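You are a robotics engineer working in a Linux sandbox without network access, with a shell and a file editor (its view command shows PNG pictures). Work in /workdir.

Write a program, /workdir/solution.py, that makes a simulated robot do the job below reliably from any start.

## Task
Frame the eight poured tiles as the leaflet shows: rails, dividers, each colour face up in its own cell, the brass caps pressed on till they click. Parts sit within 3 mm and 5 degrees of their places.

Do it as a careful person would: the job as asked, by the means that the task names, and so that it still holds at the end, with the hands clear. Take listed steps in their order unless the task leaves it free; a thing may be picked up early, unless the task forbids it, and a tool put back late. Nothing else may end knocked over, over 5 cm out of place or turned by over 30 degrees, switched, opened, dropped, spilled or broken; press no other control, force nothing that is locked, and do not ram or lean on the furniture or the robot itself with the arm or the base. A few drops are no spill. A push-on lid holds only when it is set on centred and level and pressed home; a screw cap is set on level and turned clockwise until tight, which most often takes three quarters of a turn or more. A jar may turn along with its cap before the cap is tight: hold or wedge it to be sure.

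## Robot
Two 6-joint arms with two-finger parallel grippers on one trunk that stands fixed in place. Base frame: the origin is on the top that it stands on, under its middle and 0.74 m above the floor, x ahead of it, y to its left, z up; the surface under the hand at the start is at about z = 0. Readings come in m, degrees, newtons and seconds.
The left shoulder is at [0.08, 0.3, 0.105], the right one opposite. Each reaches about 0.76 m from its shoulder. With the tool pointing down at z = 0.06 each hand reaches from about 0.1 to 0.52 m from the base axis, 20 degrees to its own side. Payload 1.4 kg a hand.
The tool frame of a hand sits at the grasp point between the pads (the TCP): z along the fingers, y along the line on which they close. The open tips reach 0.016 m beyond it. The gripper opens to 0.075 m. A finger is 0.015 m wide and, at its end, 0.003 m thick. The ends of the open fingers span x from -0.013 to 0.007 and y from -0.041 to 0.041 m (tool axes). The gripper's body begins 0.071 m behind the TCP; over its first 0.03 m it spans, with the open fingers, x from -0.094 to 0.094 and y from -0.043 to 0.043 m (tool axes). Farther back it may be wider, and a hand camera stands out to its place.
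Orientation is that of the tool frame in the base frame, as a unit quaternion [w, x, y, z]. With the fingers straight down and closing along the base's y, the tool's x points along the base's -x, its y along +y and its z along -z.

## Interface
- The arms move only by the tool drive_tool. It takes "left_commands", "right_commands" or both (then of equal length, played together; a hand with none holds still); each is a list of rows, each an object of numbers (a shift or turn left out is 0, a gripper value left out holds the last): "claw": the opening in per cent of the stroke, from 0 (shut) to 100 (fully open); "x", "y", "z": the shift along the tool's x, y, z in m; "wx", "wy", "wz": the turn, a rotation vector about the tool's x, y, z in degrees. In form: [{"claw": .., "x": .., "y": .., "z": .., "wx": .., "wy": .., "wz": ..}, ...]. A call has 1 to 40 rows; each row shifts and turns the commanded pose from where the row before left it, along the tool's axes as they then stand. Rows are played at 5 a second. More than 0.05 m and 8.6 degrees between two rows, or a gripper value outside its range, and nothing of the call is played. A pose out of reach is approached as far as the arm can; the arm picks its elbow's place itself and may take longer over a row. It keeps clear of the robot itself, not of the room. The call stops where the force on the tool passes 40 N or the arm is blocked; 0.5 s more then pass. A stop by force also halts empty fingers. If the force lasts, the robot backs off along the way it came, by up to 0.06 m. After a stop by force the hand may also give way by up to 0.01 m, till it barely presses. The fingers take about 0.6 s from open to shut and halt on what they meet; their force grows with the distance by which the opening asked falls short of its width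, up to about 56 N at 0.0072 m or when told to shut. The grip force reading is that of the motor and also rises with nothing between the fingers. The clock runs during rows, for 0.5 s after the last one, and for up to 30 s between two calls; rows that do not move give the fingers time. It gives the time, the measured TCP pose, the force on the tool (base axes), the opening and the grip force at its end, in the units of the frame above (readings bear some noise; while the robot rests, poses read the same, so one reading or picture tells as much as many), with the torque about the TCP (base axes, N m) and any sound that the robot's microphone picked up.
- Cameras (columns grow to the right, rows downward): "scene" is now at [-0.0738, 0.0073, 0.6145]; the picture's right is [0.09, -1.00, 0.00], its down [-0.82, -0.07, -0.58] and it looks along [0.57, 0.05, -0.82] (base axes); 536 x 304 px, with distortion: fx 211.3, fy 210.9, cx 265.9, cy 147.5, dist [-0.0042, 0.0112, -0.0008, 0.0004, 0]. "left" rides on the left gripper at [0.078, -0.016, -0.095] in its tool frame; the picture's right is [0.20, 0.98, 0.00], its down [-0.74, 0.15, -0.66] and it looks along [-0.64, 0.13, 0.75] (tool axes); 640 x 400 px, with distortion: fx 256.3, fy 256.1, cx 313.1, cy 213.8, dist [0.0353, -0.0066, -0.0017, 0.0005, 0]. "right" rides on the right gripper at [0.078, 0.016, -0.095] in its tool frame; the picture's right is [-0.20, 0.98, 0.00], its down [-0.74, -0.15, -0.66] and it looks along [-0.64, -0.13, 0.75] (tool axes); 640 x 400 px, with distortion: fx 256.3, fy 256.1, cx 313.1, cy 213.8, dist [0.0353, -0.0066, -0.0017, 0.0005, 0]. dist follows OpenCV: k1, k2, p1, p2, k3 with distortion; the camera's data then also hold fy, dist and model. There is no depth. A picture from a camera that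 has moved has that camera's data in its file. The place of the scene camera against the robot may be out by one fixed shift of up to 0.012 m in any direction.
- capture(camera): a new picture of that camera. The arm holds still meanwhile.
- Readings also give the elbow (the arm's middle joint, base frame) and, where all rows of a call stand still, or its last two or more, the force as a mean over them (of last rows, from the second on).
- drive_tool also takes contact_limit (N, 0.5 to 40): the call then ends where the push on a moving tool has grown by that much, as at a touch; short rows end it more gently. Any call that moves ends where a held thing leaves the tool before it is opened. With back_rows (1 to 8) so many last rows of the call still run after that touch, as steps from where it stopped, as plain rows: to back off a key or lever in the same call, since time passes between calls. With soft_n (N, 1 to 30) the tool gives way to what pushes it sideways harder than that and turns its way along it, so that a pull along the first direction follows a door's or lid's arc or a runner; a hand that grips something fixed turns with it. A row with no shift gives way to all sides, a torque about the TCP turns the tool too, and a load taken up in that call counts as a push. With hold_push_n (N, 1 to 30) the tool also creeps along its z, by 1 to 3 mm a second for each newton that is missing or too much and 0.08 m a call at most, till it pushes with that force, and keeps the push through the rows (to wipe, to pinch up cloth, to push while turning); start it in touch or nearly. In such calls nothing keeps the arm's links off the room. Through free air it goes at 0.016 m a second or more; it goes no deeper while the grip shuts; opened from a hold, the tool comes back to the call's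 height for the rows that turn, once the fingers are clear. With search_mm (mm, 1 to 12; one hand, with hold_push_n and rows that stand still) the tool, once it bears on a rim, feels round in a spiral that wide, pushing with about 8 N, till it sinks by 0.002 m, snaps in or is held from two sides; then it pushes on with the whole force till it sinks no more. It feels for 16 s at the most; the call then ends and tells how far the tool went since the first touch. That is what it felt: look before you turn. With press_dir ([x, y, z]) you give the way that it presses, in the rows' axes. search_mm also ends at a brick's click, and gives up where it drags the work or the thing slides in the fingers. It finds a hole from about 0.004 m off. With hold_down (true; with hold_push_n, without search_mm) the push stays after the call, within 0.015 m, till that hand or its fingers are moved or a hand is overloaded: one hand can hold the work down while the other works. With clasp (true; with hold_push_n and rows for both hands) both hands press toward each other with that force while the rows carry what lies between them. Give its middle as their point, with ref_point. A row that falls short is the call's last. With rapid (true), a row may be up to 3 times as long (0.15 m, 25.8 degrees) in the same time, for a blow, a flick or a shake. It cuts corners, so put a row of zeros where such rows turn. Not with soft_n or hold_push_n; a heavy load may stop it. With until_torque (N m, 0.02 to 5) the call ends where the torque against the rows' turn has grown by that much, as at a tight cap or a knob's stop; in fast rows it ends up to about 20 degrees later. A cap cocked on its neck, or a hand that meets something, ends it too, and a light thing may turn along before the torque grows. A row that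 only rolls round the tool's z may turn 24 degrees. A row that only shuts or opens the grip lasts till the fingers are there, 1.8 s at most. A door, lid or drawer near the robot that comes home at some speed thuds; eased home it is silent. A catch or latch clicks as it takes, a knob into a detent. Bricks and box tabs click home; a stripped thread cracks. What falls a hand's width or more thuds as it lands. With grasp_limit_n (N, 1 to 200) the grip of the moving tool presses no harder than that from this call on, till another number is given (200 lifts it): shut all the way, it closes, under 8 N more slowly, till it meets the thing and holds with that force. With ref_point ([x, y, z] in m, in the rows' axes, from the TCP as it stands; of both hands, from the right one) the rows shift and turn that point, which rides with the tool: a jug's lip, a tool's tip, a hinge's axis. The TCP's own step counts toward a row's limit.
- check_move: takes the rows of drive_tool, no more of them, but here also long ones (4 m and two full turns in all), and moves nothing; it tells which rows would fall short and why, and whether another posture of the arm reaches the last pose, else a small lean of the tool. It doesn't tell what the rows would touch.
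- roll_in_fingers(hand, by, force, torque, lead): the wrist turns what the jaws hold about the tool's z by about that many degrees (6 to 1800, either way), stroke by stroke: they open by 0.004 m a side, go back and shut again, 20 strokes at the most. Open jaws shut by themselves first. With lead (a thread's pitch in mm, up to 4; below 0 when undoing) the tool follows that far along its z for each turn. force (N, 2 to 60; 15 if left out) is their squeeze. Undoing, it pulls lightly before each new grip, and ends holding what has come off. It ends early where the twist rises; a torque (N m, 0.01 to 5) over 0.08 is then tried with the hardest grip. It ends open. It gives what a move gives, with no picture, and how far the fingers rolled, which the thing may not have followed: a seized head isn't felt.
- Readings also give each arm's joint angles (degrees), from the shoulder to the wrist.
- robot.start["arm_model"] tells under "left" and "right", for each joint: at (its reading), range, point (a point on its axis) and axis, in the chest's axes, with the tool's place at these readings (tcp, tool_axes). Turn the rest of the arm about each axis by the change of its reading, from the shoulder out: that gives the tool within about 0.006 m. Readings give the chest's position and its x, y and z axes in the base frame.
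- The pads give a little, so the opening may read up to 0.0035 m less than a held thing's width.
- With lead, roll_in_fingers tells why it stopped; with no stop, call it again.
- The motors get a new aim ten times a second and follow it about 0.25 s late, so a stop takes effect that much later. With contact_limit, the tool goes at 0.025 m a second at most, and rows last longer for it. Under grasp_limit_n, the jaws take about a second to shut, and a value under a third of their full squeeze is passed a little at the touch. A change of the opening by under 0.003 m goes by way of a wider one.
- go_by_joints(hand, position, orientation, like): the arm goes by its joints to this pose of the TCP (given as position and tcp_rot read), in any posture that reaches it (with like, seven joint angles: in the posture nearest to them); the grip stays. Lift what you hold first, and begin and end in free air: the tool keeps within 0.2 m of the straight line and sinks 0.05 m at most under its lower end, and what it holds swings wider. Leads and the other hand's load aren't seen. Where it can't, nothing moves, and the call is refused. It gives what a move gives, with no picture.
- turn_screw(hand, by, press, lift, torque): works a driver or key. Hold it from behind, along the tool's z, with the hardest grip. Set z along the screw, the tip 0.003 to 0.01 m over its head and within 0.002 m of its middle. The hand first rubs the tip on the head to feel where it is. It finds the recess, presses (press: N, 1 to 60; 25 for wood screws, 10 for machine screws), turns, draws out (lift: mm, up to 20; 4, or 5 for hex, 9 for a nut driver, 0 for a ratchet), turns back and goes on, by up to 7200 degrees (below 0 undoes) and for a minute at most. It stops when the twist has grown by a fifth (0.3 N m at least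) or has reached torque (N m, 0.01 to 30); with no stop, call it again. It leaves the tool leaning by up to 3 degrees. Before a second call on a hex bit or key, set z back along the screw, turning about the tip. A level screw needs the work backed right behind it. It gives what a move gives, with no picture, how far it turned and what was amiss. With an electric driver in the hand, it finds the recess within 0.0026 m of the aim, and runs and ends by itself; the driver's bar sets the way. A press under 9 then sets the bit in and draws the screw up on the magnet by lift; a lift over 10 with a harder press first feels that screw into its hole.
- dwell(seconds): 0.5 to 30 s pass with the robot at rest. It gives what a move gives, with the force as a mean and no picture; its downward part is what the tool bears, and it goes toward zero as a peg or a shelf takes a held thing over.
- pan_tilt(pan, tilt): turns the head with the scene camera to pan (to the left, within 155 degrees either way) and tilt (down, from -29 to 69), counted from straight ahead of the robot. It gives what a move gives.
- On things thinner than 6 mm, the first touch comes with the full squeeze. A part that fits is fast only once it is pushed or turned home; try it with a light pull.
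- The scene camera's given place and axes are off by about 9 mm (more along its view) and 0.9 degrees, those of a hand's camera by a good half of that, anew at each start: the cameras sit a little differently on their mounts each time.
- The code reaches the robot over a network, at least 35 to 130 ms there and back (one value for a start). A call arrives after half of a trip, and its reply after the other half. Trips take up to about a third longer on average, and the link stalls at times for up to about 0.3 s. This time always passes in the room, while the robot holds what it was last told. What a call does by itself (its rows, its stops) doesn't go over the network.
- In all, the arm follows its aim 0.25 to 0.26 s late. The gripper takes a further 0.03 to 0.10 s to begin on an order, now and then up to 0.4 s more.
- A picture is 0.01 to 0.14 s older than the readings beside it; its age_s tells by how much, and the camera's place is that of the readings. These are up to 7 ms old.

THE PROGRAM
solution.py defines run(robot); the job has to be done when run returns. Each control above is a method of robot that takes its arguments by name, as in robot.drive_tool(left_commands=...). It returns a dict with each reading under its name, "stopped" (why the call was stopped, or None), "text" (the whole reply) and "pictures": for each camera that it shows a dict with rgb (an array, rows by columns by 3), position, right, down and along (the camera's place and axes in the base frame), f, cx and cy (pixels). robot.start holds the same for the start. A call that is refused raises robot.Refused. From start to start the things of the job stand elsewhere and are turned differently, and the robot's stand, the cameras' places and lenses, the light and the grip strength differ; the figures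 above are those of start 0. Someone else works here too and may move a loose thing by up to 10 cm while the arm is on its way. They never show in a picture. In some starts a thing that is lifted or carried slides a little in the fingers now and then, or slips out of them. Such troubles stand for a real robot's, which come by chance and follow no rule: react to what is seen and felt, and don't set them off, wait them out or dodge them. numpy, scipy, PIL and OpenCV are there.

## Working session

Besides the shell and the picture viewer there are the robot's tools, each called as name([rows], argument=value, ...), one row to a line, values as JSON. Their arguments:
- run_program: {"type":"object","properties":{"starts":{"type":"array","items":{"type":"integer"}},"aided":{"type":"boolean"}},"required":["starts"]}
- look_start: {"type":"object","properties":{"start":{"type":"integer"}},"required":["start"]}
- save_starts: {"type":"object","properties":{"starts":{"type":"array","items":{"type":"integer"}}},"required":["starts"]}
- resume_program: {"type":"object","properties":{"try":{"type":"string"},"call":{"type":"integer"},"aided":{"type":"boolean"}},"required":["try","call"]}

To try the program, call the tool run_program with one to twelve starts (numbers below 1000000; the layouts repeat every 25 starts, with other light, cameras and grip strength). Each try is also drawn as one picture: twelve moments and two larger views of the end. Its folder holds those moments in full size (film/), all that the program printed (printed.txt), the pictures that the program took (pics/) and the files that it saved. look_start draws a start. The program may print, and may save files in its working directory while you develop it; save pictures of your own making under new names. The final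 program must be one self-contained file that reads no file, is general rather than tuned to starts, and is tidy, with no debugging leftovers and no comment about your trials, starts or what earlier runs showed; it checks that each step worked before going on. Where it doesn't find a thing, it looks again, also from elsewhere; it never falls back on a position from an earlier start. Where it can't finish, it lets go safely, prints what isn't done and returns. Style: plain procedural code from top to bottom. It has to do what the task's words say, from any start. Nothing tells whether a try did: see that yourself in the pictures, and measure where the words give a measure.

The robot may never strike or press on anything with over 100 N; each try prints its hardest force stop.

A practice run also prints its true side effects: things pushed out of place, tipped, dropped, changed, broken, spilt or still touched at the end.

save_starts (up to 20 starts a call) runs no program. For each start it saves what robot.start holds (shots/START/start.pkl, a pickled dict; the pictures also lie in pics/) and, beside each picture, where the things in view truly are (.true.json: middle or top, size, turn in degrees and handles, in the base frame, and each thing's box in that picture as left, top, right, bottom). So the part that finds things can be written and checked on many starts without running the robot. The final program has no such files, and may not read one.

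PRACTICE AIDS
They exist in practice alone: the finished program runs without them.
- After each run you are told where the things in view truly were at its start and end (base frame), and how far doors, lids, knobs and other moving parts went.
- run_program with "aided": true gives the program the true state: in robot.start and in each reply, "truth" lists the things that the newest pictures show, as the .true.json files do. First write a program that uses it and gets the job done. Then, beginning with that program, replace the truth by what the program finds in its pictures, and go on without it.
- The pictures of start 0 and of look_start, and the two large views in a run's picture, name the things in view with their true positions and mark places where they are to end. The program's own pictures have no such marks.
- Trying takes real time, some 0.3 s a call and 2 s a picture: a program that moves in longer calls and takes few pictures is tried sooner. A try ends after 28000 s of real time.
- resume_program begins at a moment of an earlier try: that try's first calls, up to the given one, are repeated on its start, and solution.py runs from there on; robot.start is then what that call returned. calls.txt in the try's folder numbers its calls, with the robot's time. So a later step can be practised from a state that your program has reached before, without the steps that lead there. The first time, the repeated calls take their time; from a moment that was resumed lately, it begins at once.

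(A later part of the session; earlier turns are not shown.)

```bash
cd /workdir; cat src/p8_skills.py src/p9_run.py
```

```text
# ---------------------------------------------------------------- picking

def corners_of(kind):
    return HALF[kind] * [(x, y, -1) for x in (-1, 1) for y in (-1, 1)]


def is_seen(thing):
    return thing["samples"] >= 4 and thing["agreement"] > 0.4 and thing["ends"] > 0.3


def is_gripped(hand, kind):
    narrowest = HALF["cap"][2] if kind == "cap" + STANCES[1] else HALF[kind][1]
    return 2 * narrowest - 3.5 * MM < opening_of(hand) < 2 * HALF[kind][1] + 2.5 * MM


def slant_of(thing, frame):
    """How far the tool at this pose is turned from lying square on a bar."""
    return np.arcsin(min(abs(frame[:3, 1] @ thing["pose"][:3, 0]), 0.8)) if is_bar(thing["kind"]) else 0.0


def working_opening(thing, frame):
    """How far the fingers may open around a thing with the tool at this pose."""
    narrow = least_opening(thing["kind"], slant_of(thing, frame))
    balls = hand_balls(narrow)
    near = (distance_to(obstacles(thing)[2:], apply(frame, balls[:, :3])) - balls[:, 3]).min()
    return narrow + 2 * np.clip((near - FINGER_GAP) / 2, 0, 3 * MM)


def lower(hand, goal, pace, force):
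    """Lowers the tool to a pose, or till it touches. Friction may pass for a touch, so it goes on while it sinks."""
    for attempt in range(4):
        height = tool_pose(hand)[2, 3]
        glide(hand, goal, pace, contact_limit=force)
        if tool_pose(hand)[2, 3] < goal[2, 3] + 1.5 * MM or attempt and tool_pose(hand)[2, 3] > height - MM:
            return


def go_over(thing, plan):
    goal = thing["pose"] @ plan["grasp"]
    set_claw(plan["hand"], least_opening(thing["kind"], slant_of(thing, goal)) + 0.017)
    travel(plan["hand"], above(plan["hand"], goal, 0.05))
    loosen(thing["slot"], spread((1, 1, 0), (0, 0, 1)))
    take_stock(look(plan["hand"]))


def approach(thing, place, away=None):
    """Goes over a thing with a plan that still fits after a close look, and gives that plan; None if there is none."""
    hands = HANDS
    for _ in range(4):
        plan, before = choose_plan(thing, place, hands, away), thing["pose"]
        if np.isinf(plan["cost"]) and hands != HANDS:
            plan = choose_plan(thing, place, HANDS, away)
        if np.isinf(plan["cost"]):
            hands = HANDS
            peer_at(before[:3, 3])
        else:
            hands = (plan["hand"],)
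            go_over(thing, plan)
            if not is_seen(thing):
                thing["state"] = "lost"
            elif thing["state"] == "loose" and is_near(before, thing["pose"], 4, 4):
                return plan
        if thing["state"] == "lost":
            raise Failed(f"the {thing['kind']} is not where it was")
    return None


def pinched(kind, frame):
    """A thing's pose in the tool's frame once the fingers have squared it up between them."""
    across = max((frame @ twins(kind))[:, :3, 1], key=lambda axis: abs(axis[1]))
    axis = np.cross(across * np.sign(across[1]), Y) * (upright(kind) != "cap" or kind == "cap")
    pivot = apply(frame, apply(inverse(frame), TIPS) * X * is_bar(kind))[0]
    spin = turn(axis / np.sinc(np.arcsin(np.linalg.norm(axis)) / np.pi))
    return pose(pivot * (1, 0, 1), spin) @ shifted(frame, -pivot)


def grip(thing, plan):
    """Goes down from over a thing and shuts the fingers on it."""
    hand, kind = plan["hand"], thing["kind"]
    lift = HALF[kind][2] - apply(plan["grasp"], FINGER_BALLS[:2, :3])[:, 2].min() + 6 * MM
    set_claw(hand, working_opening(thing, thing["pose"] @ plan["grasp"]))
    follow(hand, [above(hand, thing["pose"] @ pose(Z * lift) @ plan["grasp"], 0)], 0.5)
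    look(hand)
    if not is_seen(thing):
        thing["state"] = "lost"
        raise Failed(f"the {kind} is not under the fingers")
    goal, thing["touched"] = thing["pose"] @ plan["grasp"], True
    glide(hand, true_chain(world[hand], above(hand, thing["pose"] @ pose(Z * (lift - 3 * MM)) @ plan["grasp"], 0))[0])
    lower(hand, goal, 0.1, 12)
    if not is_near(tool_pose(hand), goal, (4, 4, 3), 3):
        raise Failed(f"the fingers did not get down around the {kind}")
    frame, slant = inverse(tool_pose(hand)) @ thing["pose"], slant_of(thing, goal)
    set_claw(hand, 0)
    if not is_gripped(hand, kind):
        thing["state"] = "lost"
        raise Failed(f"the fingers missed the {kind}")
    thing.update(state=hand, origin=thing["pose"], pose=pinched(kind, frame), usual=0.75, finds=[])
    forget(thing["slot"], spread(0.05, 0.05))
    loosen_grip(thing, spread((0.6 + 4 * slant, 0.3, 0.5), (0.5, 0.6, 0.5)))


def check_load(hand):
    """Looks how the held thing sits in the fingers, since it may have slid. The fingers hide most of a cap."""
    thing = held_by(hand)
    if not is_gripped(hand, thing["kind"]):
        raise Failed(f"the {thing['kind']} slipped out")
    is_cap = upright(thing["kind"]) == "cap"
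    along, down = (0.2, 0.2) if is_cap else (0.6, 0.2) if is_bar(thing["kind"]) else (0.6, 0.6)
    loosen_grip(thing, spread((along, 0.05, down), (0.05, 0.6, 0.05)))
    view = look(hand)
    if not is_cap:
        if thing["agreement"] < max(thing["usual"] - 0.2, 0.55) or not is_seen(thing):
            refit(view, thing, grip_doubt(thing, spread((4, 0.6, 3), (1, 7, 1))))
        thing["usual"] = thing["agreement"]
        if thing["agreement"] < 0.35:
            raise Failed(f"the {thing['kind']} is not seen in the fingers")


# ---------------------------------------------------------------- setting down

def let_go(hand):
    thing = held_by(hand)
    thing.update(pose=pose_of(thing), state="loose")
    set_claw(hand, working_opening(thing, tool_pose(hand)))
    rise(hand, 0.04)


def draw_back(hand):
    """Draws the open fingers out lengthwise; nearly level if they lean so far that a thing may lie on the lower one."""
    tool = tool_pose(hand)
    glide(hand, shifted(tool, -0.02 * tool[:3, 2] * (1, 1, 0.2 if abs(tool[2, 1]) > 0.6 else 1)), 0.1)


def put_down(hand, spot_pose, path):
    """Takes the tool along a path that ends with the held thing on a free spot. A tumbled thing is then sought anew."""
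    thing = held_by(hand)
    thing["moves"] += 1
    travel(hand, above(hand, path[0], 0.025))
    look(hand)
    for number, frame in enumerate(path[:-1]):
        glide(hand, frame, contact_limit=25)
        if number == 0:
            set_claw(hand, 0, 10)
    lower(hand, shifted(path[-1], -7 * MM * Z), 0.1, 7)
    if thing["kind"] in PARTS:
        let_go(hand)
        lay(thing, flat_pose(*thing["pose"][:2, 3], spot_pose[2, 3], yaw_of(thing["pose"])), 3, 3)
    else:
        thing.update(pose=spot_pose, state="lost")
        set_claw(hand, max(opening_of(hand), 2 * HALF[thing["kind"]][1] - MM) + 4.5 * MM)
        draw_back(hand)
        rise(hand, 0.04)


def set_aside(hand):
    """Lays the held thing on the nearest free spot, or else back where it was. It is looked at anew afterwards."""
    thing = held_by(hand)
    spots, grasp = free_spots(thing), inverse(thing["pose"])
    spots = np.concatenate([*(spots[:, None] @ twins(thing["kind"])), [thing["origin"]]])
    costs = strain(hand, spots @ grasp, least_opening(thing["kind"]), 0.012, obstacles(thing))
    costs = np.r_[(costs + 10 * np.linalg.norm(spots[:, :3, 3] - pose_of(thing)[:3, 3], axis=1))[:-1], 50]
    put_down(hand, spots[costs.argmin()], spots[None, costs.argmin()] @ grasp)
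    thing["state"] = "lost"


def target_of(thing, place):
    """Where a thing belongs. The parts that it has to fit between count as they really sit."""
    goal = world["board"]["pose"] @ place
    shifts, weights = np.zeros(3), np.full(3, 1e-6)
    for other in standing(thing)[2:]:
        touching = distance_to([other], apply(goal, np.vstack([spine(thing["kind"]), HALF[thing["kind"]] * (X, -X, Y, -Y)])))
        if other["state"] == "set" and other["kind"] not in TILES + ("cap",) and touching.min() < 4 * MM:
            own = inverse(world["board"]["pose"] @ other["place"])
            error = apply(other["pose"] @ own, goal[None, :3, 3])[0] - goal[:3, 3]
            binds = np.abs(other["pose"][:3, 1]) + 4 * (thing["kind"] == "short divider" and other["kind"] == "long divider")
            shifts, weights = shifts + error * binds, weights + binds
    if thing["kind"].endswith("rail") or thing["kind"] == "cap":
        return goal
    return shifted(goal, shifts / weights * (1, 1, 0))


def miss_of(thing, frame):
    """How far the lower corners of a thing are from those of a pose."""
    return apply(pose_of(thing), corners_of(thing["kind"])) - apply(frame, corners_of(thing["kind"]))


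def tool_for(thing, place, shift):
    """The tool's pose at which the held thing is this far from its place."""
    return shifted(target_of(thing, place), shift) @ inverse(thing["pose"])


def sink(thing, place, goal):
    """Lowers the tool toward a pose, and gives the heights of the held thing's corners over its seat."""
    lower(thing["state"], goal, 0.06, 6)
    jolt_board()
    loosen_grip(thing, spread((0.3, 0, 0.3), (0, 1.5, 0)))
    check_load(thing["state"])
    return miss_of(thing, target_of(thing, place))[:, 2]


def over_seat(thing, place, depth):
    """The pose straight below the tool at which the held thing would be this far under its seat."""
    return shifted(tool_pose(thing["state"]), -Z * (miss_of(thing, target_of(thing, place))[:, 2].mean() + depth))


def wiggle(thing, place, size):
    """Rubs the held thing round its place in growing circles, bearing down lightly, so that it finds the way in."""
    hand, shares = thing["state"], np.linspace(0, 1, 37)
    middle = tool_for(thing, place, Z * miss_of(thing, target_of(thing, place))[:, 2].mean())
    circles = size * (0.45 + 0.55 * shares) * np.exp(2j * np.pi * (3 * shares + world["random"].random()))
    shifts = np.c_[circles.real, circles.imag, -(1.5 + 2 * shares) * MM]
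    trace(hand, shifted(middle, np.vstack([shifts, shifts[-1] * Z])), 0.05, contact_limit=20)


def press(thing, place):
    """Presses a cap down, harder each time. Tells whether it has clicked or is seen to be home."""
    clicks = world["clicks"]
    for force in (14, 20, 28):
        glide(thing["state"], over_seat(thing, place, 0.02), 0.05, contact_limit=force)
        if world["clicks"] > clicks:
            return True
    return (np.abs(pose_of(thing) - target_of(thing, place))[:3, 3] < np.array([2.5, 2.5, 0.8]) * MM).all()


def hover(thing, place, shift):
    """Brings the held thing this far from its place. The joints' friction may leave it short, so it tries again."""
    hand = thing["state"]
    for _ in range(3):
        glide(hand, tool_for(thing, place, shift))
        if is_near(tool_pose(hand), tool_for(thing, place, shift), (1.2, 1.2, 2.5), 1):
            break
    check_load(hand)


def is_in(kind, heights, attempt):
    """Whether the heights of a held thing's corners over its seat tell that it has gone in."""
    return max(heights.mean(), heights.max() - 3.5 * MM) < (4.5 if kind == "cap" else 2.5 + 0.15 * attempt) * MM


def off_line(place):
    """How far the long divider is from the board's middle line where a short one is to cross it."""
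    crossing = (world["board"]["pose"] @ place)[None, :3, 3]
    return abs(apply(inverse(world["long divider"]["pose"]), crossing)[0, 1])


def insert(thing, place):
    """Lowers the held thing into its place. Where it catches, it is rubbed about, or lifted and aimed anew."""
    hand, kind, clicks = thing["state"], thing["kind"], world["clicks"]
    entry, bias = (ENTRY[kind] + 3) * MM, np.zeros(3)
    travel(hand, above(hand, tool_for(thing, place, bias), entry + 0.011))
    check_load(hand)
    for attempt in range(8):
        hover(thing, place, bias + Z * entry)
        heights, last = sink(thing, place, tool_for(thing, place, bias - 3 * MM * Z)), np.inf
        bias -= 0.5 * np.clip(miss_of(thing, target_of(thing, place)).mean(0), -3 * MM, 3 * MM) * (1, 1, 0)
        # Rubbing shoves the loose dividers about, so a tile is aimed anew a few times first.
        while not is_in(kind, heights, attempt) and heights.mean() < last - 1.5 * MM and (attempt > 3 or kind not in TILES):
            last = heights.mean()
            wiggle(thing, place, (3 + 0.2 * attempt) * MM)
            heights = sink(thing, place, over_seat(thing, place, 3 * MM))
        if world["clicks"] > clicks and kind == "cap":
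            return
        if is_in(kind, heights, attempt) and (kind != "cap" or press(thing, place)):
            return
        rise(hand, max(entry - heights.min(), 2 * MM), 0.15)
        if kind == "short divider" and off_line(place) > 1.4 * MM:
            raise Failed("the long divider has shifted")
    world[hand]["awkward"].append(tool_pose(hand))
    raise Failed(f"the {kind} does not go in")


def off_centre(thing, place):
    """How far a tile is from the middle of its play, or the long divider's notches are from the middle line."""
    frame = inverse(world["board"]["pose"] @ place) @ pose_of(thing)
    if thing["kind"] in TILES:
        return np.linalg.norm(frame[:2, 3])
    return np.abs(apply(frame, np.outer((-0.064, 0.064), X))[:, 1]).max()


def centre(thing, place):
    """Nudges the held thing to the middle of its play."""
    for attempt in range(20):
        if off_centre(thing, place) < ((1.2 if thing["kind"] in TILES else 0.4) + 0.02 * attempt) * MM:
            return
        glide(thing["state"], shifted(world["board"]["pose"] @ place, Z * MM) @ inverse(thing["pose"]))
        jolt_board()
        check_load(thing["state"])


def adjust(thing):
    """Takes hold of a part in the frame and centres it without lifting it out."""
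    place = thing["place"]
    plan = make_plan(thing, place)
    if np.isfinite(plan["cost"]):
        go_over(thing, plan)
        grip(thing, plan)
        try:
            check_load(plan["hand"])
            centre(thing, place)
        finally:
            let_go(plan["hand"])
            sits_well(plan["hand"], thing, place)


def set_in(thing, plan):
    """Sets the held thing in its place. A rail is pushed outward on its pegs, to leave room for the dividers."""
    hand, place, kind = plan["hand"], plan["place"], thing["kind"]
    insert(thing, place)
    if kind.endswith("rail"):
        away = world["board"]["pose"][:3, :3] @ np.sign(place[:3, 3] * (1, 1, 0))
        glide(hand, shifted(tool_pose(hand), 3.5 * MM * away))
        jolt_board()
    if kind == "long divider":
        centre(thing, place)
    let_go(hand)
    if not sits_well(hand, thing, place):
        raise Failed(f"the {kind} does not sit right")


def sits_well(hand, thing, place):
    """Looks whether a thing lies in its place, and notes it as set if so. A bar is looked at from the side."""
    tie(thing, place, world["board"], spread((0.7, 0.7, 0.2), (0.2, 0.1, 0.03 / HALF[thing["kind"]][0])))
    thing["place"] = place
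    set_claw(hand, STROKE)
    if HALF[thing["kind"]][0] > 0.05:
        joints = view_over(hand, thing["pose"][:3, 3], 0.11, np.outer((1, -1), thing["pose"][:3, 1]))
        if joints is not None:
            travel(hand, joints)
    view = take_stock(look(hand))
    if thing["kind"] != "cap":
        if not is_seen(thing) or thing["worse half"] < 0.6:
            refit(view, thing, np.diag(spread(3, (3, 0.3 / HALF[thing["kind"]][0], 2)) ** 2), 4 * MM)
        misses = np.abs(miss_of(thing, world["board"]["pose"] @ place))
        if not is_seen(thing) or misses[:, 2].max() > 2.5 * MM or misses.mean(0).max() > 2.8 * MM:
            thing["state"] = "loose"
    return thing["state"] == "set"


# ---------------------------------------------------------------- the job

def loose(kind):
    return [thing for thing in standing() if upright(thing["kind"]) == kind and thing["state"] == "loose"]


def carry(thing, plan):
    """Takes a thing from under the hand to its place or to a spot on the way."""
    grip(thing, plan)
    rise(plan["hand"], 0.035)
    check_load(plan["hand"])
    if "place" in plan:
        set_in(thing, plan)
    else:
        put_down(plan["hand"], plan["spot"], plan["path"])


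def make_room(thing, place):
    """Moves a loose part that is in the way of taking a thing."""
    other = blocker_of(thing, place)
    plan = other and approach(other, dict(open_places())[upright(other["kind"])], thing)
    if not plan:
        thing["state"] = "lost"
        raise Failed(f"there is no way to take the {thing['kind']}")
    carry(other, plan)


def urgency(thing, place):
    """Of the parts of a kind, one that lies on the nest comes first, then the one that is easiest to set."""
    cost = min(make_plan(thing, place)["cost"], 20) if thing["kind"] in PARTS else 0
    return 30 * (distance_to([world["nest"]], apply(thing["pose"], spine(thing["kind"])) * (1, 1, 0)).min() < 0) - cost


def bring(kind, place):
    """Fills one place with a part of this kind."""
    if kind == "short divider" and off_line(place) > MM:
        adjust(world["long divider"])
    for _ in range(8):
        for thing in world["things"]:
            if thing["state"] == "lost" or thing["state"] == "missing" and upright(thing["kind"]) == kind:
                search(thing)
        if not loose(kind):
            raise Failed(f"a {kind} can't be found")
        thing = max(loose(kind), key=lambda thing: urgency(thing, place))
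        plan = approach(thing, place)
        if plan:
            carry(thing, plan)
        else:
            make_room(thing, place)
        if thing["state"] == "set":
            return
    raise Failed(f"the {kind} did not get near its place")


def recover():
    """Gets both hands free and clear after a step has failed."""
    for hand in HANDS:
        thing = held_by(hand)
        if thing and not is_gripped(hand, thing["kind"]):
            thing.update(pose=pose_of(thing), state="lost")
            set_claw(hand, 2 * HALF[thing["kind"]][1] + 0.01)
        if tool_pose(hand)[2, 3] < 0.06:
            rise(hand, 0.03)
        if held_by(hand):
            set_aside(hand)


def open_places():
    filled = [thing for thing in standing()[2:] if thing["state"] == "set"]
    return [(kind, place) for places in STEPS for kind, place in places if not any(
        thing["kind"] == kind and np.allclose(thing["place"][:3, 3], place[:3, 3]) for thing in filled)]


def look_over():
    """Looks the full frame over from close by, and centres the tiles that their neighbours have pushed aside."""
    tiles = [thing for thing in standing() if thing["kind"] in TILES]
    for tile in tiles:
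        loosen(tile["slot"], spread((0.5, 0.5, 0), (0, 0, 0.5)))
    for point in apply(world["board"]["pose"], np.outer((0.065, -0.065), Y)):
        glance(sorted(HANDS, key=is_parked), point, 0.12)
    for tile in tiles:
        if tile["state"] == "set" and off_centre(tile, tile["place"]) > 2.3 * MM:
            adjust(tile)


def work():
    """Fills the places in order, then looks the frame over. A step that fails is tried again, a few times."""
    failures, checked = 0, False
    while open_places() or not checked:
        try:
            if failures:
                recover()
            if open_places():
                bring(*open_places()[0])
            else:
                look_over()
                checked = True
            failures = 0
        except (Failed, ValueError, world["robot"].Refused) as trouble:
            failures += 1
            if failures > 8:
                raise
            print(f"Trying again: {trouble}")


def run(robot):
    set_up(robot)
    try:
        survey()
        work()
    except (Failed, ValueError, robot.Refused) as trouble:
        print(f"Stopped: {trouble}. Not in place: {', '.join(kind for kind, _ in open_places())}")
    try:
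        recover()
        park(HANDS)
    except (Failed, ValueError, robot.Refused) as trouble:
        print(f"The hands may not be clear: {trouble}")
```

View /workdir/runs/035_start240/film.png

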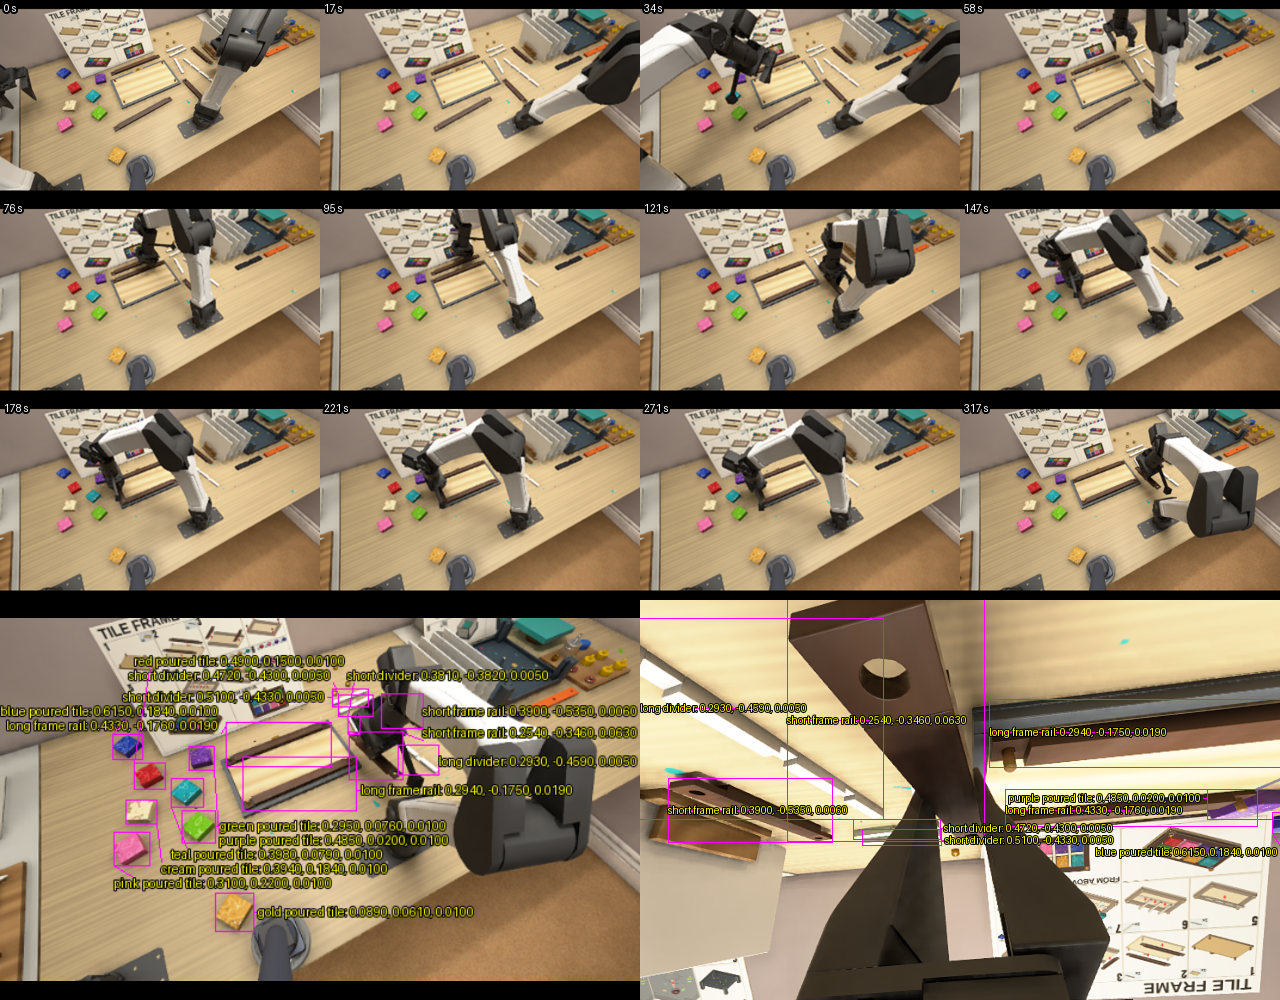

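```bash
cd /workdir; wc -l runs/035_start240/calls.txt; cut -c1-260 runs/035_start240/calls.txt | tail -130; ls runs/035_start240/pics | tail -30
```

```text
230 runs/035_start240/calls.txt
101 148.0 s drive_tool
102 149.2 s drive_tool
103 149.2 s capture
104 150.2 s drive_tool
105 150.9 s drive_tool
106 151.8 s drive_tool
107 152.6 s drive_tool
108 152.6 s capture
109 154.0 s drive_tool
110 155.0 s drive_tool
111 155.1 s capture
112 160.7 s drive_tool
113 161.9 s drive_tool
114 162.8 s drive_tool
115 162.9 s capture
116 168.6 s drive_tool
117 169.7 s drive_tool
118 170.8 s drive_tool
119 172.0 s drive_tool
120 172.1 s capture
121 173.0 s drive_tool
122 173.8 s drive_tool
123 174.6 s drive_tool
124 175.4 s drive_tool
125 175.5 s capture
126 177.7 s drive_tool
127 178.8 s drive_tool
128 178.9 s capture
129 184.6 s drive_tool
130 186.0 s drive_tool
131 186.9 s drive_tool
132 187.0 s capture
133 193.7 s drive_tool
134 194.7 s drive_tool
135 195.9 s drive_tool
136 196.0 s capture
137 197.3 s drive_tool
138 198.3 s drive_tool
139 198.4 s capture
140 200.3 s drive_tool
141 201.3 s drive_tool
142 201.4 s capture
143 207.9 s drive_tool
144 209.3 s drive_tool
145 210.7 s drive_tool
146 211.8 s drive_tool
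147 211.9 s capture
148 220.7 s drive_tool
149 221.7 s drive_tool
150 222.8 s drive_tool
151 222.9 s capture
152 224.5 s drive_tool
153 225.5 s drive_tool
154 226.3 s drive_tool
155 227.1 s drive_tool
156 227.2 s capture
157 229.1 s drive_tool
158 230.1 s drive_tool
159 230.2 s capture
160 236.7 s drive_tool
161 238.2 s drive_tool
162 239.2 s drive_tool
163 239.3 s capture
164 240.5 s drive_tool
165 241.3 s drive_tool
166 242.1 s drive_tool
167 242.9 s drive_tool
168 243.0 s capture
169 244.5 s drive_tool
170 246.0 s drive_tool
171 247.2 s drive_tool
172 247.3 s capture
173 254.1 s drive_tool
174 255.1 s drive_tool
175 256.3 s drive_tool
176 256.4 s capture
177 257.6 s drive_tool
178 258.4 s drive_tool
179 259.1 s drive_tool
180 259.9 s drive_tool
181 260.0 s capture
182 261.9 s drive_tool
183 263.0 s drive_tool
184 263.1 s capture
185 270.6 s drive_tool
186 271.7 s drive_tool
187 272.8 s drive_tool
188 272.9 s capture
189 274.1 s drive_tool
190 274.9 s drive_tool
191 275.7 s drive_tool
192 276.5 s drive_tool
193 276.6 s capture
194 277.8 s drive_tool
195 279.5 s drive_tool
196 280.6 s drive_tool
197 280.7 s capture
198 288.4 s drive_tool
199 289.5 s drive_tool
200 290.5 s drive_tool
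201 290.6 s capture
202 291.8 s drive_tool
203 292.8 s drive_tool
204 295.7 s drive_tool
205 296.5 s drive_tool
206 297.3 s drive_tool
207 298.2 s drive_tool
208 299.0 s drive_tool
209 299.8 s drive_tool
210 300.7 s drive_tool
211 301.5 s drive_tool
212 302.3 s drive_tool
213 303.2 s drive_tool
214 304.0 s drive_tool
215 304.9 s drive_tool
216 305.8 s drive_tool
217 306.6 s drive_tool
218 307.4 s drive_tool
219 308.3 s drive_tool
220 309.1 s drive_tool
221 309.9 s drive_tool
222 310.8 s drive_tool
223 311.6 s drive_tool
224 312.4 s drive_tool
225 313.3 s drive_tool
226 314.1 s drive_tool
227 314.9 s drive_tool
228 315.8 s drive_tool
229 316.6 s drive_tool
230 317.4 s drive_tool
166_right.json
166_right.png
172_right.json
172_right.png
177_right.json
177_right.png
182_right.json
182_right.png
185_right.json
185_right.png
190_right.json
190_right.png
195_right.json
195_right.png
199_right.json
199_right.png
204_right.json
204_right.png
209_right.json
209_right.png
212_right.json
212_right.png
217_right.json
217_right.png
222_right.json
222_right.png
226_right.json
226_right.png
231_right.json
231_right.png
```

```bash
cd /workdir; cat src/p1_math.py; cat src/p7_plan.py
```

```text
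"""Frames eight poured tiles with a two-armed robot.

One Kalman filter holds the poses of all parts and the errors of both arms. Every picture corrects it by
fitting the edges of the known shapes. Parts are picked and set in the leaflet's order, and each step is
checked in a picture. Lengths are in metres unless they are multiplied by MM.
"""
import itertools

import cv2
import numpy as np
from scipy.spatial import ConvexHull
from scipy.spatial.transform import Rotation

MM = 0.001
DEG = np.pi / 180
HANDS = ("left", "right")
X, Y, Z = np.eye(3)
DOWN = np.diag([-1.0, 1.0, -1.0])


class Failed(Exception):
    """A step did not work."""


# ---------------------------------------------------------------- poses (all take stacks as well)

def skew(v):
    return np.cross(np.eye(3), np.asarray(v, float)[..., None, :])


def turn(vector):
    """Rotation matrix of a rotation vector."""
    k = skew(vector)
    angle = np.linalg.norm(vector, axis=-1)[..., None, None]
    return np.eye(3) + np.sinc(angle / np.pi) * k + 0.5 * np.sinc(angle / (2 * np.pi)) ** 2 * k @ k


def turn_vector(matrix):
    return Rotation.from_matrix(matrix.reshape(-1, 3, 3)).as_rotvec().reshape(matrix.shape[:-1])


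def pose(place=(0, 0, 0), axes=np.eye(3)):
    result = np.zeros(np.broadcast_shapes(np.shape(place)[:-1], axes.shape[:-2]) + (4, 4))
    result[..., :3, :3], result[..., :3, 3], result[..., 3, 3] = axes, place, 1
    return result


def flat_pose(x, y, z, yaw):
    return pose((x, y, z), turn(Z * yaw))


def yaw_of(frame):
    return np.arctan2(frame[..., 1, 0], frame[..., 0, 0])


def inverse(frame):
    axes = np.swapaxes(frame[..., :3, :3], -1, -2)
    return pose(-(axes @ frame[..., :3, 3:])[..., 0], axes)


def apply(frame, points):
    return points @ np.swapaxes(frame[..., :3, :3], -1, -2) + frame[..., None, :3, 3]


def shifted(frame, shift):
    return pose(shift) @ frame


def step(six):
    """Pose of a small shift and rotation vector."""
    return pose(six[..., :3], turn(six[..., 3:]))


def gap(start, goal):
    """Shift and rotation vector from one pose to another, in the outer frame's axes."""
    spin = turn_vector(goal[..., :3, :3] @ np.swapaxes(start[..., :3, :3], -1, -2))
    return np.concatenate([goal[..., :3, 3] - start[..., :3, 3], spin], -1)


def moved(frame, six):
    return pose(frame[..., :3, 3] + six[..., :3], turn(six[..., 3:]) @ frame[..., :3, :3])


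def carry_over(frame):
    """Matrix that takes a small step in a frame to the same step in the outer frame."""
    axes = frame[:3, :3]
    return np.block([[axes, skew(frame[:3, 3]) @ axes], [np.zeros((3, 3)), axes]])


def squared_up(axes):
    return Rotation.from_matrix(np.array(axes, float)).as_matrix()


def ramp(value, low, high):
    return np.clip((value - low) / (high - low), 0, 1)


def spread(shift, angle):
    """Six standard deviations from millimetres and degrees."""
    return np.r_[np.broadcast_to(shift, 3) * MM, np.broadcast_to(angle, 3) * DEG]


def is_near(one, other, shift, angle):
    """Whether two poses are within so many millimetres and degrees along each axis."""
    return (np.abs(gap(one, other)) < spread(shift, angle)).all(-1)


# ---------------------------------------------------------------- arms

JOINTS = [0, 1, 3, 4, 5, 6]
LINK_MASSES = np.array([0.1, 1.4, 1.0, 0.45, 0.4, 0.7])
# An arm that is stretched farther reads its own friction as a large force.
LEAST_ELBOW = 30 * DEG
# An arm's errors: joint offsets, sag of four joints, the base, the tool, and a rest that varies with place.
REST_SPREAD = spread((0.8, 0.8, 1.0), 0.15)
ERROR_SPREAD = np.r_[[2.5 * DEG] * 6, [0.3 * DEG] * 4, spread((12, 12, 8), 1.0), spread(4, 1.0), REST_SPREAD]


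def make_arm(start, hand):
    model = start["arm_model"][hand]
    chest = np.array(start["chest position"])
    axes = np.array(model["axis"])[JOINTS]
    return {
        "hand": hand,
        "at": np.radians(model["at"])[JOINTS],
        "range": np.radians(model["range"])[JOINTS],
        "points": np.array(model["point"])[JOINTS] + chest,
        "axes": axes / np.linalg.norm(axes, axis=1, keepdims=True),
        "tool": pose(model["tcp"] + chest, squared_up(np.transpose(model["tool_axes"]))),
        "errors": np.zeros(len(ERROR_SPREAD)),
        "awkward": [],
    }


def chain(arm, joints):
    """The tool's pose as read, and each joint's point and axis."""
    turns = turn(arm["axes"] * (joints - arm["at"])[..., None])
    links = pose(arm["points"] - (turns @ arm["points"][..., None])[..., 0], turns)
    for i in range(1, 6):
        links[..., i, :, :] = links[..., i - 1, :, :] @ links[..., i, :, :]
    points = (links[..., :3, :3] @ arm["points"][..., None])[..., 0] + links[..., :3, 3]
    return links[..., 5, :, :] @ arm["tool"], points, (links[..., :3, :3] @ arm["axes"][..., None])[..., 0]


def jacobian(tool, points, axes):
    return np.swapaxes(np.concatenate([np.cross(axes, tool[..., None, :3, 3] - points), axes], -1), -1, -2)


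def gravity_torques(tool, points, axes):
    middles = (points[..., 1:4, :] + points[..., 2:5, :]) / 2
    centres = np.concatenate([points[..., 1:2, :], middles, points[..., 5:, :],
                              apply(tool, np.array([[-0.043, 0, -0.09]]))], -2)
    moments = np.cumsum((centres * LINK_MASSES[:, None])[..., ::-1, :], -2)[..., ::-1, :]
    levers = moments - points * np.cumsum(LINK_MASSES[::-1])[::-1, None]
    return (np.cross(levers, -9.81 * Z) * axes).sum(-1)


def true_chain(arm, joints):
    """Like chain, but the tool is where the estimated errors put it."""
    errors = arm["errors"]
    bent = joints + errors[:6]
    bent[..., 1:5] += errors[6:10] * gravity_torques(*chain(arm, joints))[..., 1:5]
    tool, points, axes = chain(arm, bent)
    base = step(errors[10:16])
    return moved(base @ tool @ step(errors[16:22]), errors[22:]), apply(base, points), axes @ base[:3, :3].T


def error_effects(arm, joints):
    """Step of the tool, in its own axes, for each of the arm's errors."""
    tool, points, axes = true_chain(arm, joints)
    local = carry_over(pose(axes=tool[:3, :3].T))
    swing = local @ jacobian(tool, points, axes)
    sag = (swing * gravity_torques(tool, points, axes))[:, 1:5]
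    return np.hstack([swing, sag, carry_over(inverse(tool)), np.eye(6), local])


def first_guess(arm, goal):
    wrist = apply(goal, np.array([[-0.043, 0, -0.131]]))[..., 0, :] - arm["points"][0]
    bearing = np.arctan2(wrist[..., 1], wrist[..., 0])
    roll = (bearing - np.arctan2(-goal[..., 0, 1], goal[..., 1, 1]) + np.pi) % (2 * np.pi) - np.pi
    joints = np.zeros(bearing.shape + (6,)) + (0, 0.6, 1.2, 1.0, np.pi / 2, 0)
    joints[..., [0, 5]] = np.stack([bearing, roll], -1) * np.sign(arm["axes"][0, 2])
    return joints


def solve(arm, goal, guess=None, model=true_chain):
    """Joint angles for a tool pose, and the angle that is left to the nearest limit (below 0: no way)."""
    joints = first_guess(arm, goal) if guess is None else np.zeros(goal.shape[:-2] + (6,)) + guess
    weights = np.array([1, 1, 1, 0.2, 0.2, 0.2])
    for _ in range(12):
        state = model(arm, joints)
        miss = gap(state[0], goal) * weights
        if np.abs(miss).max() < 2e-5:
            break
        slope = np.swapaxes(jacobian(*state), -1, -2) * weights
        change = np.linalg.solve(slope @ np.swapaxes(slope, -1, -2) + 1e-5 * np.eye(6), slope @ miss[..., None])
        joints = joints + change[..., 0] / np.maximum(1, 2 * np.abs(change).max(-2))
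    room = np.minimum(joints - arm["range"][:, 0], arm["range"][:, 1] - joints).min(-1)
    room = np.minimum(room, (joints[..., 2] - LEAST_ELBOW) / 3)
    return joints, np.where(np.abs(miss).max(-1) < 5e-4, room, -1.0)


# ---------------------------------------------------------------- planning grasps

def seat(x, y, z, yaw):
    return flat_pose(x * MM, y * MM, z * MM + HALF["board"][2], yaw * DEG)


# The leaflet's steps. A place is a kind of part and its pose on the board; x is away from the robot, y to its left.
CELLS = [(x, y) for x in (32, -32) for y in (96, 32, -32, -96)]
STEPS = [[("long rail", seat(x, 0, 6, 90)) for x in (69, -69)],
         [("short rail", seat(0, y, 6, 0)) for y in (133, -133)],
         [("cap", seat(x, y, 18.5, 0)) for x in (69, -69) for y in (133, -133)],
         [("long divider", seat(0, 0, 5, 90))],
         [("short divider", seat(0, y, 5, 0)) for y in (64, -64, 0)],
         [(colour, seat(x, y, 10, 0)) for colour, (x, y) in zip(TILES[:4], CELLS[:4])],
         [(colour, seat(x, y, 10, 0)) for colour, (x, y) in zip(TILES[4:], CELLS[4:])]]
# How far over its seat a part is free of the others.
ENTRY = {"long rail": 20, "short rail": 14, "cap": 8} | dict.fromkeys(("long divider", "short divider") + TILES, 12)
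# Where the fingers take a part: from its middle toward the hand's camera, the best first, and over its bottom.
HOLDS = {"long rail": (70, 55, 88, 35, 105), "short rail": (15, 28, 0, 40), "long divider": (45, 32, 92, 70, 15),
         "short divider": (-17, -21, 22, 30, -30)} | dict.fromkeys(("cap",) + TILES, (0,))
TIP_HEIGHT = dict.fromkeys(HOLDS, 2.5) | dict.fromkeys(TILES, 13)
PITCHES = (*range(-15, 41, 5), 44, 48)
FINGER_GAP = 2.5 * MM
# A bar that can't be taken squarely is taken aslant, and swings into line as the fingers shut.
SLANTS = np.array([20, -20, 35, -35, 48, -48]) * DEG


def least_opening(kind, slant=0.0):
    return 2 * (HALF[kind][1] + FINGER_GAP) / np.cos(slant) + 0.03 * np.tan(abs(slant))


def grasps(kind, holds, pitches, rolls, heights, yaws=(0,)):
    """Poses of the tool in a thing's frame, and what each costs."""
    rank, pitch, roll, height, yaw = (grid.ravel() for grid in np.meshgrid(range(len(holds)), pitches, rolls, heights, yaws))
    axes = turn(X * roll[:, None] * DEG) @ turn(Y * pitch[:, None] * DEG) @ np.diag([1.0, -1, -1])
    side = HALF[kind][1] + FINGER_GAP + 3 * MM
    tips = apply(pose(axes=axes), np.array([(x * MM, y, 16 * MM) for x in (7, -5) for y in (side, -side)]))
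    # Fingers that lean must meet a round cap with the lower corner of their tips, or they touch only its dome.
    middles = tips.mean(1) + axes[:, :, 0] * 4.5 * MM * ramp(pitch[:, None], 10, 40) * (kind == "cap")
    places = np.c_[np.array(holds)[rank] * MM - middles[:, 0], -middles[:, 1],
                   height * MM - HALF[kind][2] - tips[..., 2].min(1)]
    tools = pose(axes=turn(Z * yaw[:, None] * DEG)) @ pose(places, axes)
    low = (apply(tools, BODY_BALLS[:, :3])[..., 2] - BODY_BALLS[:, 3]).min(1) + HALF[kind][2]
    shut = np.array([(x * MM, y, 16 * MM) for x in (7, -5) for y in (HALF[kind][1], -HALF[kind][1])])
    bite = HALF[kind][2] - apply(tools, shut)[..., 2].reshape(-1, 2, 2).min(1).max(1)
    costs = 0.25 * rank + ((pitch - 12) / 25) ** 2 + (roll / 10) ** 2 + 6 * (np.abs(roll) > 20) + ramp(low, 0.015, 0)
    good = (low > 0) & (bite > 2 * MM)
    return tools[good], costs[good]


def setting_grasps(kind):
    return grasps(kind, HOLDS[kind], PITCHES, [0], [TIP_HEIGHT[kind]])


def moving_grasps(kind):
    """Grasps that are only good for moving a thing; they may also lean sideways."""
    yaws = range(0, 360, 90 if upright(kind) == "cap" else 180) if kind.endswith(STANCES[1]) else [0]
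    if is_bar(kind):
        holds = HOLDS[upright(kind)] + (0, -30, HALF[kind][0] / MM - 14, 14 - HALF[kind][0] / MM)
        return grasps(kind, holds, PITCHES, (0, -10, 10, -18, 18), [2], yaws)
    if upright(kind) == "cap":
        return grasps(kind, [0], PITCHES, (0, -10, 10, -18, 18, -23, 23), [0.5], yaws)
    return grasps(kind, (0, 0.56 * HALF[kind][0] / MM), PITCHES, (0, -10, 10), (2, 13), yaws)


def flipping_grasps(kind, side, pitches, last_pitch):
    """A bar held near one end is stood on the other, past the vertical, and laid down as it pivots in the pads."""
    half, angles, pads = HALF[kind], np.linspace(110, 180, 7) * DEG, pose(TIPS[0])
    tools, _ = grasps(kind, [side * (half[0] / MM - 32)], pitches, [0], [2])
    axes = turn(-side * Y * angles[:, None])
    frames = pose(np.outer(side * half[0] * (1 + np.cos(angles)), X) + np.outer(np.abs(axes[:, 2]) @ half, Z), axes)
    pivots = np.outer((side * 180 + last_pitch) * DEG + np.arcsin(tools[:, 2, 0]), np.linspace(0, 1, len(angles)))
    paths = frames @ tools[:, None] @ pads @ pose(axes=turn(-Y * pivots[..., None])) @ inverse(pads)
    lack = np.maximum(2 * MM - apply(paths, FINGER_BALLS[:3, :3])[..., 2].min(-1), 0)
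    clear = (apply(paths, BODY_BALLS[:, :3])[..., 2] - BODY_BALLS[:, 3]).min((1, 2)) > 8 * MM
    return tools[clear], shifted(paths, Z * lack[..., None])[clear], np.zeros(clear.sum())


def tipping_grasps(kind):
    """Grasps that bring a tumbled thing nearer to upright, with the tool's path over a spot and the cost of each."""
    half, along = HALF[kind], 1 if is_bar(kind) else 0
    if is_bar(kind) and kind.endswith(STANCES[2]):
        ways = flipping_grasps(kind, 1, (34, 40, 45), -25), flipping_grasps(kind, -1, (-18, -10, 0, 10), 30)
        return map(np.concatenate, zip(*ways))
    if is_bar(kind):
        tools, costs = grasps(kind, HOLDS[upright(kind)], range(0, 41, 8), [0], [half[2] / MM - 1], (0, 180))
    else:
        tools, costs = grasps(kind, [0], range(-48, 49, 6), [0], [half[2] / MM - 4], (0, 180))
    balance = np.arctan2(half[along], half[2]) / DEG
    angles = np.linspace(balance + 4, 90, 10)
    axes = tipped(kind, -angles[:, None])
    edges = pose(Z * (np.abs(axes[:, 2]) @ half + 3 * MM)[:, None], axes)
    balls = hand_balls(least_opening(kind))
    clear = (apply(edges[:, None] @ tools, balls[:, :3])[..., 2] - balls[:, 3]).min(-1) > 0.5 * MM
    steepest = np.where(clear, np.arange(len(angles))[:, None], -1).max(0)
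    costs = 0.3 * costs + 3 * ramp(angles[steepest] - balance, 20, 4) + (90 - angles[steepest]) / 45
    return tools[steepest >= 0], (edges[steepest] @ tools)[steepest >= 0, None], costs[steepest >= 0]


def strain(hand, frames, opening, lift, things):
    """What it costs to have the open fingers at these poses; infinite where that can't be."""
    costs = np.full(frames.shape[:-2], np.inf)
    wrists = apply(frames, np.array([[-0.043, 0, -0.131]]))[..., 0, :] - foot_of(hand)
    facing = (frames[..., :2, 0] * wrists[..., :2]).sum(-1) < 0.55 * np.linalg.norm(wrists[..., :2], axis=-1)
    likely = facing & (np.linalg.norm(wrists, axis=-1) < 0.65)
    if likely.any():
        joints, room = solve(world[hand], np.stack([frames[likely], shifted(frames[likely], Z * lift)]))
        table, near, around = clearances(hand, joints[0], hand_balls(opening), things)
        room, near = room.min(0) / DEG, np.where(table > 0, near, -1)
        costs[likely] = np.where((room > 1.5) & (near > 0.3 * MM) & (around > -4 * MM), 2.5 * ramp(room, 9, 1.5)
                                 + 3 * ramp(near, 4 * MM, 0) ** 2 + 4.5 * ramp(around, 0.025, -0.005) ** 2, np.inf)
        for awkward in world[hand]["awkward"]:
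            costs[likely] += 1.5 * is_near(frames[likely], awkward, (25, 25, 100), 12)
    return costs


def ways_to_hold(hand, kind, frames, tools, lift, things, slant=0.0):
    """The cost for each pose of a thing, each grasp and each of the thing's twins."""
    frames = frames[..., None, None, :, :] @ twins(kind) @ tools[:, None]
    return strain(hand, frames, least_opening(kind, slant), lift, things)


def free_spots(thing):
    """Poses at which a thing could be put down on the way: on the bare table, or on the empty board."""
    kind, area, random = thing["kind"], kit_area(), world["random"]
    places = np.c_[random.uniform(area[::2], area[1::2], (5000, 2)), np.full(5000, HALF[kind][2])]
    spots = pose(places, turn(Z * random.uniform(0, np.pi, (5000, 1))))
    points = apply(spots, spine(kind)[::3])
    width = HALF[kind][1] * (1.4 if upright(kind) in TILES else 1) + 0.016 + 0.015 * (kind not in PARTS)
    robot = np.min([np.linalg.norm(points - foot_of(hand), axis=-1) for hand in HANDS] + [
        np.linalg.norm(points, axis=-1) + 0.04], 0) - 0.12
    spots = spots[np.min([distance_to(obstacles(thing), points), room_at(points) - 0.01, robot], 0).min(-1) > width]
    boards = world["board"]["pose"] @ np.array([seat(x, y, HALF[kind][2] / MM, yaw) for x in (-25, 0, 25)
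                                                for y in (-50, 0, 50) for yaw in range(0, 180, 30)])
    points = apply(boards, spine(kind))
    inside = (np.abs(apply(inverse(world["board"]["pose"]), points)[..., :2]) < (0.055, 0.135)).all((1, 2))
    return np.concatenate([spots[:150], boards[inside & (distance_to(obstacles(thing)[2:], points).min(1) > width)]])


def cost_of(plan):
    return plan["cost"]


def make_plan(thing, place, hands=HANDS):
    """The best way to take a thing straight to its place: hand, grasp, the thing's pose on the board, and cost."""
    kind, others = thing["kind"], obstacles(thing)
    tools, costs = setting_grasps(kind)
    plans = []
    for hand in hands:
        picks = ways_to_hold(hand, kind, thing["pose"], tools, 0.012, others)
        sets = ways_to_hold(hand, kind, world["board"]["pose"] @ place, tools, (ENTRY[kind] + 4) * MM, others)
        totals = costs + picks.min(1) + sets.min(1) + 0.3 * is_parked(hand)
        best = totals.argmin()
        first, last = twins(kind)[picks[best].argmin()], twins(kind)[sets[best].argmin()]
        plans.append({"hand": hand, "cost": totals[best], "grasp": first @ tools[best], "place": place @ last @ inverse(first)})
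    return min(plans, key=cost_of)


def slanted(thing, tools, slant):
    """Grasps turned about the fingertips, and for each of a bar's twins what it costs that the bar swings into line."""
    kind, holds = thing["kind"], apply(tools, TIPS)[:, 0] * X
    turns = pose(holds) @ pose(axes=turn(Z * slant * np.array([0.5, 1])[:, None, None])) @ pose(-holds)
    points = apply(thing["pose"] @ twins(kind)[:, None, None] @ turns, spine(kind))
    room = np.minimum(distance_to(obstacles(thing), points), room_at(points) + 0.02) - HALF[kind][1]
    spare = HALF[kind][0] - np.abs(holds[:, :1]) - least_opening(kind, slant) * np.sin(abs(slant)) / 2
    costs = abs(slant) * (3 + 30 * np.abs(tools[:, 2:3, 1])) + 6 * ramp(room.min((1, 3)).T, 0, -0.012)
    return turns[1] @ tools, np.where(spare > 8 * MM, costs, np.inf)


def best_move(thing, hand, tools, paths, costs, spots, onward, slant=0.0):
    """The best way to take a thing to one of these spots. Each grasp has the tool's path in the frame of a spot."""
    kind, others = thing["kind"], obstacles(thing)
    tools, sweeps = slanted(thing, tools, slant) if slant else (tools, 0)
    picks = ways_to_hold(hand, kind, thing["pose"], tools, 0.008, others, slant) + sweeps
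    picks, first = picks.min(-1), picks.argmin(-1)
    few = np.argsort(costs + picks)[:6]
    turns = twins(kind if kind in PARTS else "long rail")
    ways = (spots[:, None] @ turns)[:, :, None, None] @ paths[few]
    totals = (costs + picks)[few] + strain(hand, ways[..., ::3, :, :], least_opening(kind), 0.012, others).mean(-1) + (
        onward + 2 * np.linalg.norm(spots[:, :3, 3] - thing["pose"][:3, 3], axis=1))[:, None, None]
    best = np.unravel_index(totals.argmin(), totals.shape)
    return {"hand": hand, "cost": totals.min(), "grasp": twins(kind)[first[few[best[2]]]] @ tools[few[best[2]]],
            "path": ways[best], "spot": spots[best[0]] @ turns[best[1]]}


def make_tipping(thing, hands):
    """The best way to tip a tumbled thing toward upright on a free spot."""
    tools, paths, costs = tipping_grasps(thing["kind"])
    paths = shifted(paths, -Z * HALF[thing["kind"]][2])
    return min((best_move(thing, hand, tools, paths, costs, free_spots(thing), 0) for hand in hands), key=cost_of)


def make_relay(thing, place, hands, away=None):
    """The best way to take a thing to a free spot from which it can go on, well away from another thing."""
    kind, others, spots = thing["kind"], obstacles(thing), free_spots(thing)
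    if away:
        spots = spots[distance_to([away], apply(spots, spine(kind))).min(1) > 0.18]
        spots = spots[distance_to([world["nest"]], spots[:, :3, 3] * (1, 1, 0)) > 0]
    if not len(spots):
        return {"cost": np.inf}
    onward = np.full(len(spots), np.inf)
    for hand in HANDS:
        if kind in PARTS:
            tools, costs = setting_grasps(kind)
            costs += ways_to_hold(hand, kind, world["board"]["pose"] @ place, tools, (ENTRY[kind] + 4) * MM, others).min(1)
        else:
            tools, _, costs = tipping_grasps(kind)
        few = np.argsort(costs)[:4]
        onward = np.minimum(onward, (costs[few] + ways_to_hold(hand, kind, spots, tools[few], 0.012, others).min(2)).min(1))
    best, (tools, costs) = np.argsort(onward)[:60], moving_grasps(kind)
    plans = [best_move(thing, hand, tools, tools[:, None], costs + 2, spots[best], onward[best]) for hand in hands]
    if is_bar(kind) and min(map(cost_of, plans)) > 12:
        plans += [best_move(thing, hand, tools, tools[:, None], costs + 3, spots[best], onward[best], slant)
                  for hand in hands for slant in SLANTS]
    return min(plans, key=cost_of)


def choose_plan(thing, place, hands, away=None):
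    if away:
        return make_relay(thing, place, hands, away)
    plan = make_plan(thing, place, hands) if thing["kind"] in PARTS else make_tipping(thing, hands)
    return plan if plan["cost"] < 4 + 1.5 * thing["moves"] else min(plan, make_relay(thing, place, hands), key=cost_of)


def blocker_of(thing, place):
    """A loose part without which there would be a way to take a thing; or None."""
    others = [other for other in standing(thing) if other["state"] == "loose"]
    for other in sorted(others, key=lambda other: distance_to([other], thing["pose"][:3, 3]))[:3]:
        other["state"] = "lost"
        cost = choose_plan(thing, place, HANDS)["cost"]
        other["state"] = "loose"
        if np.isfinite(cost):
            return other
    return None
```

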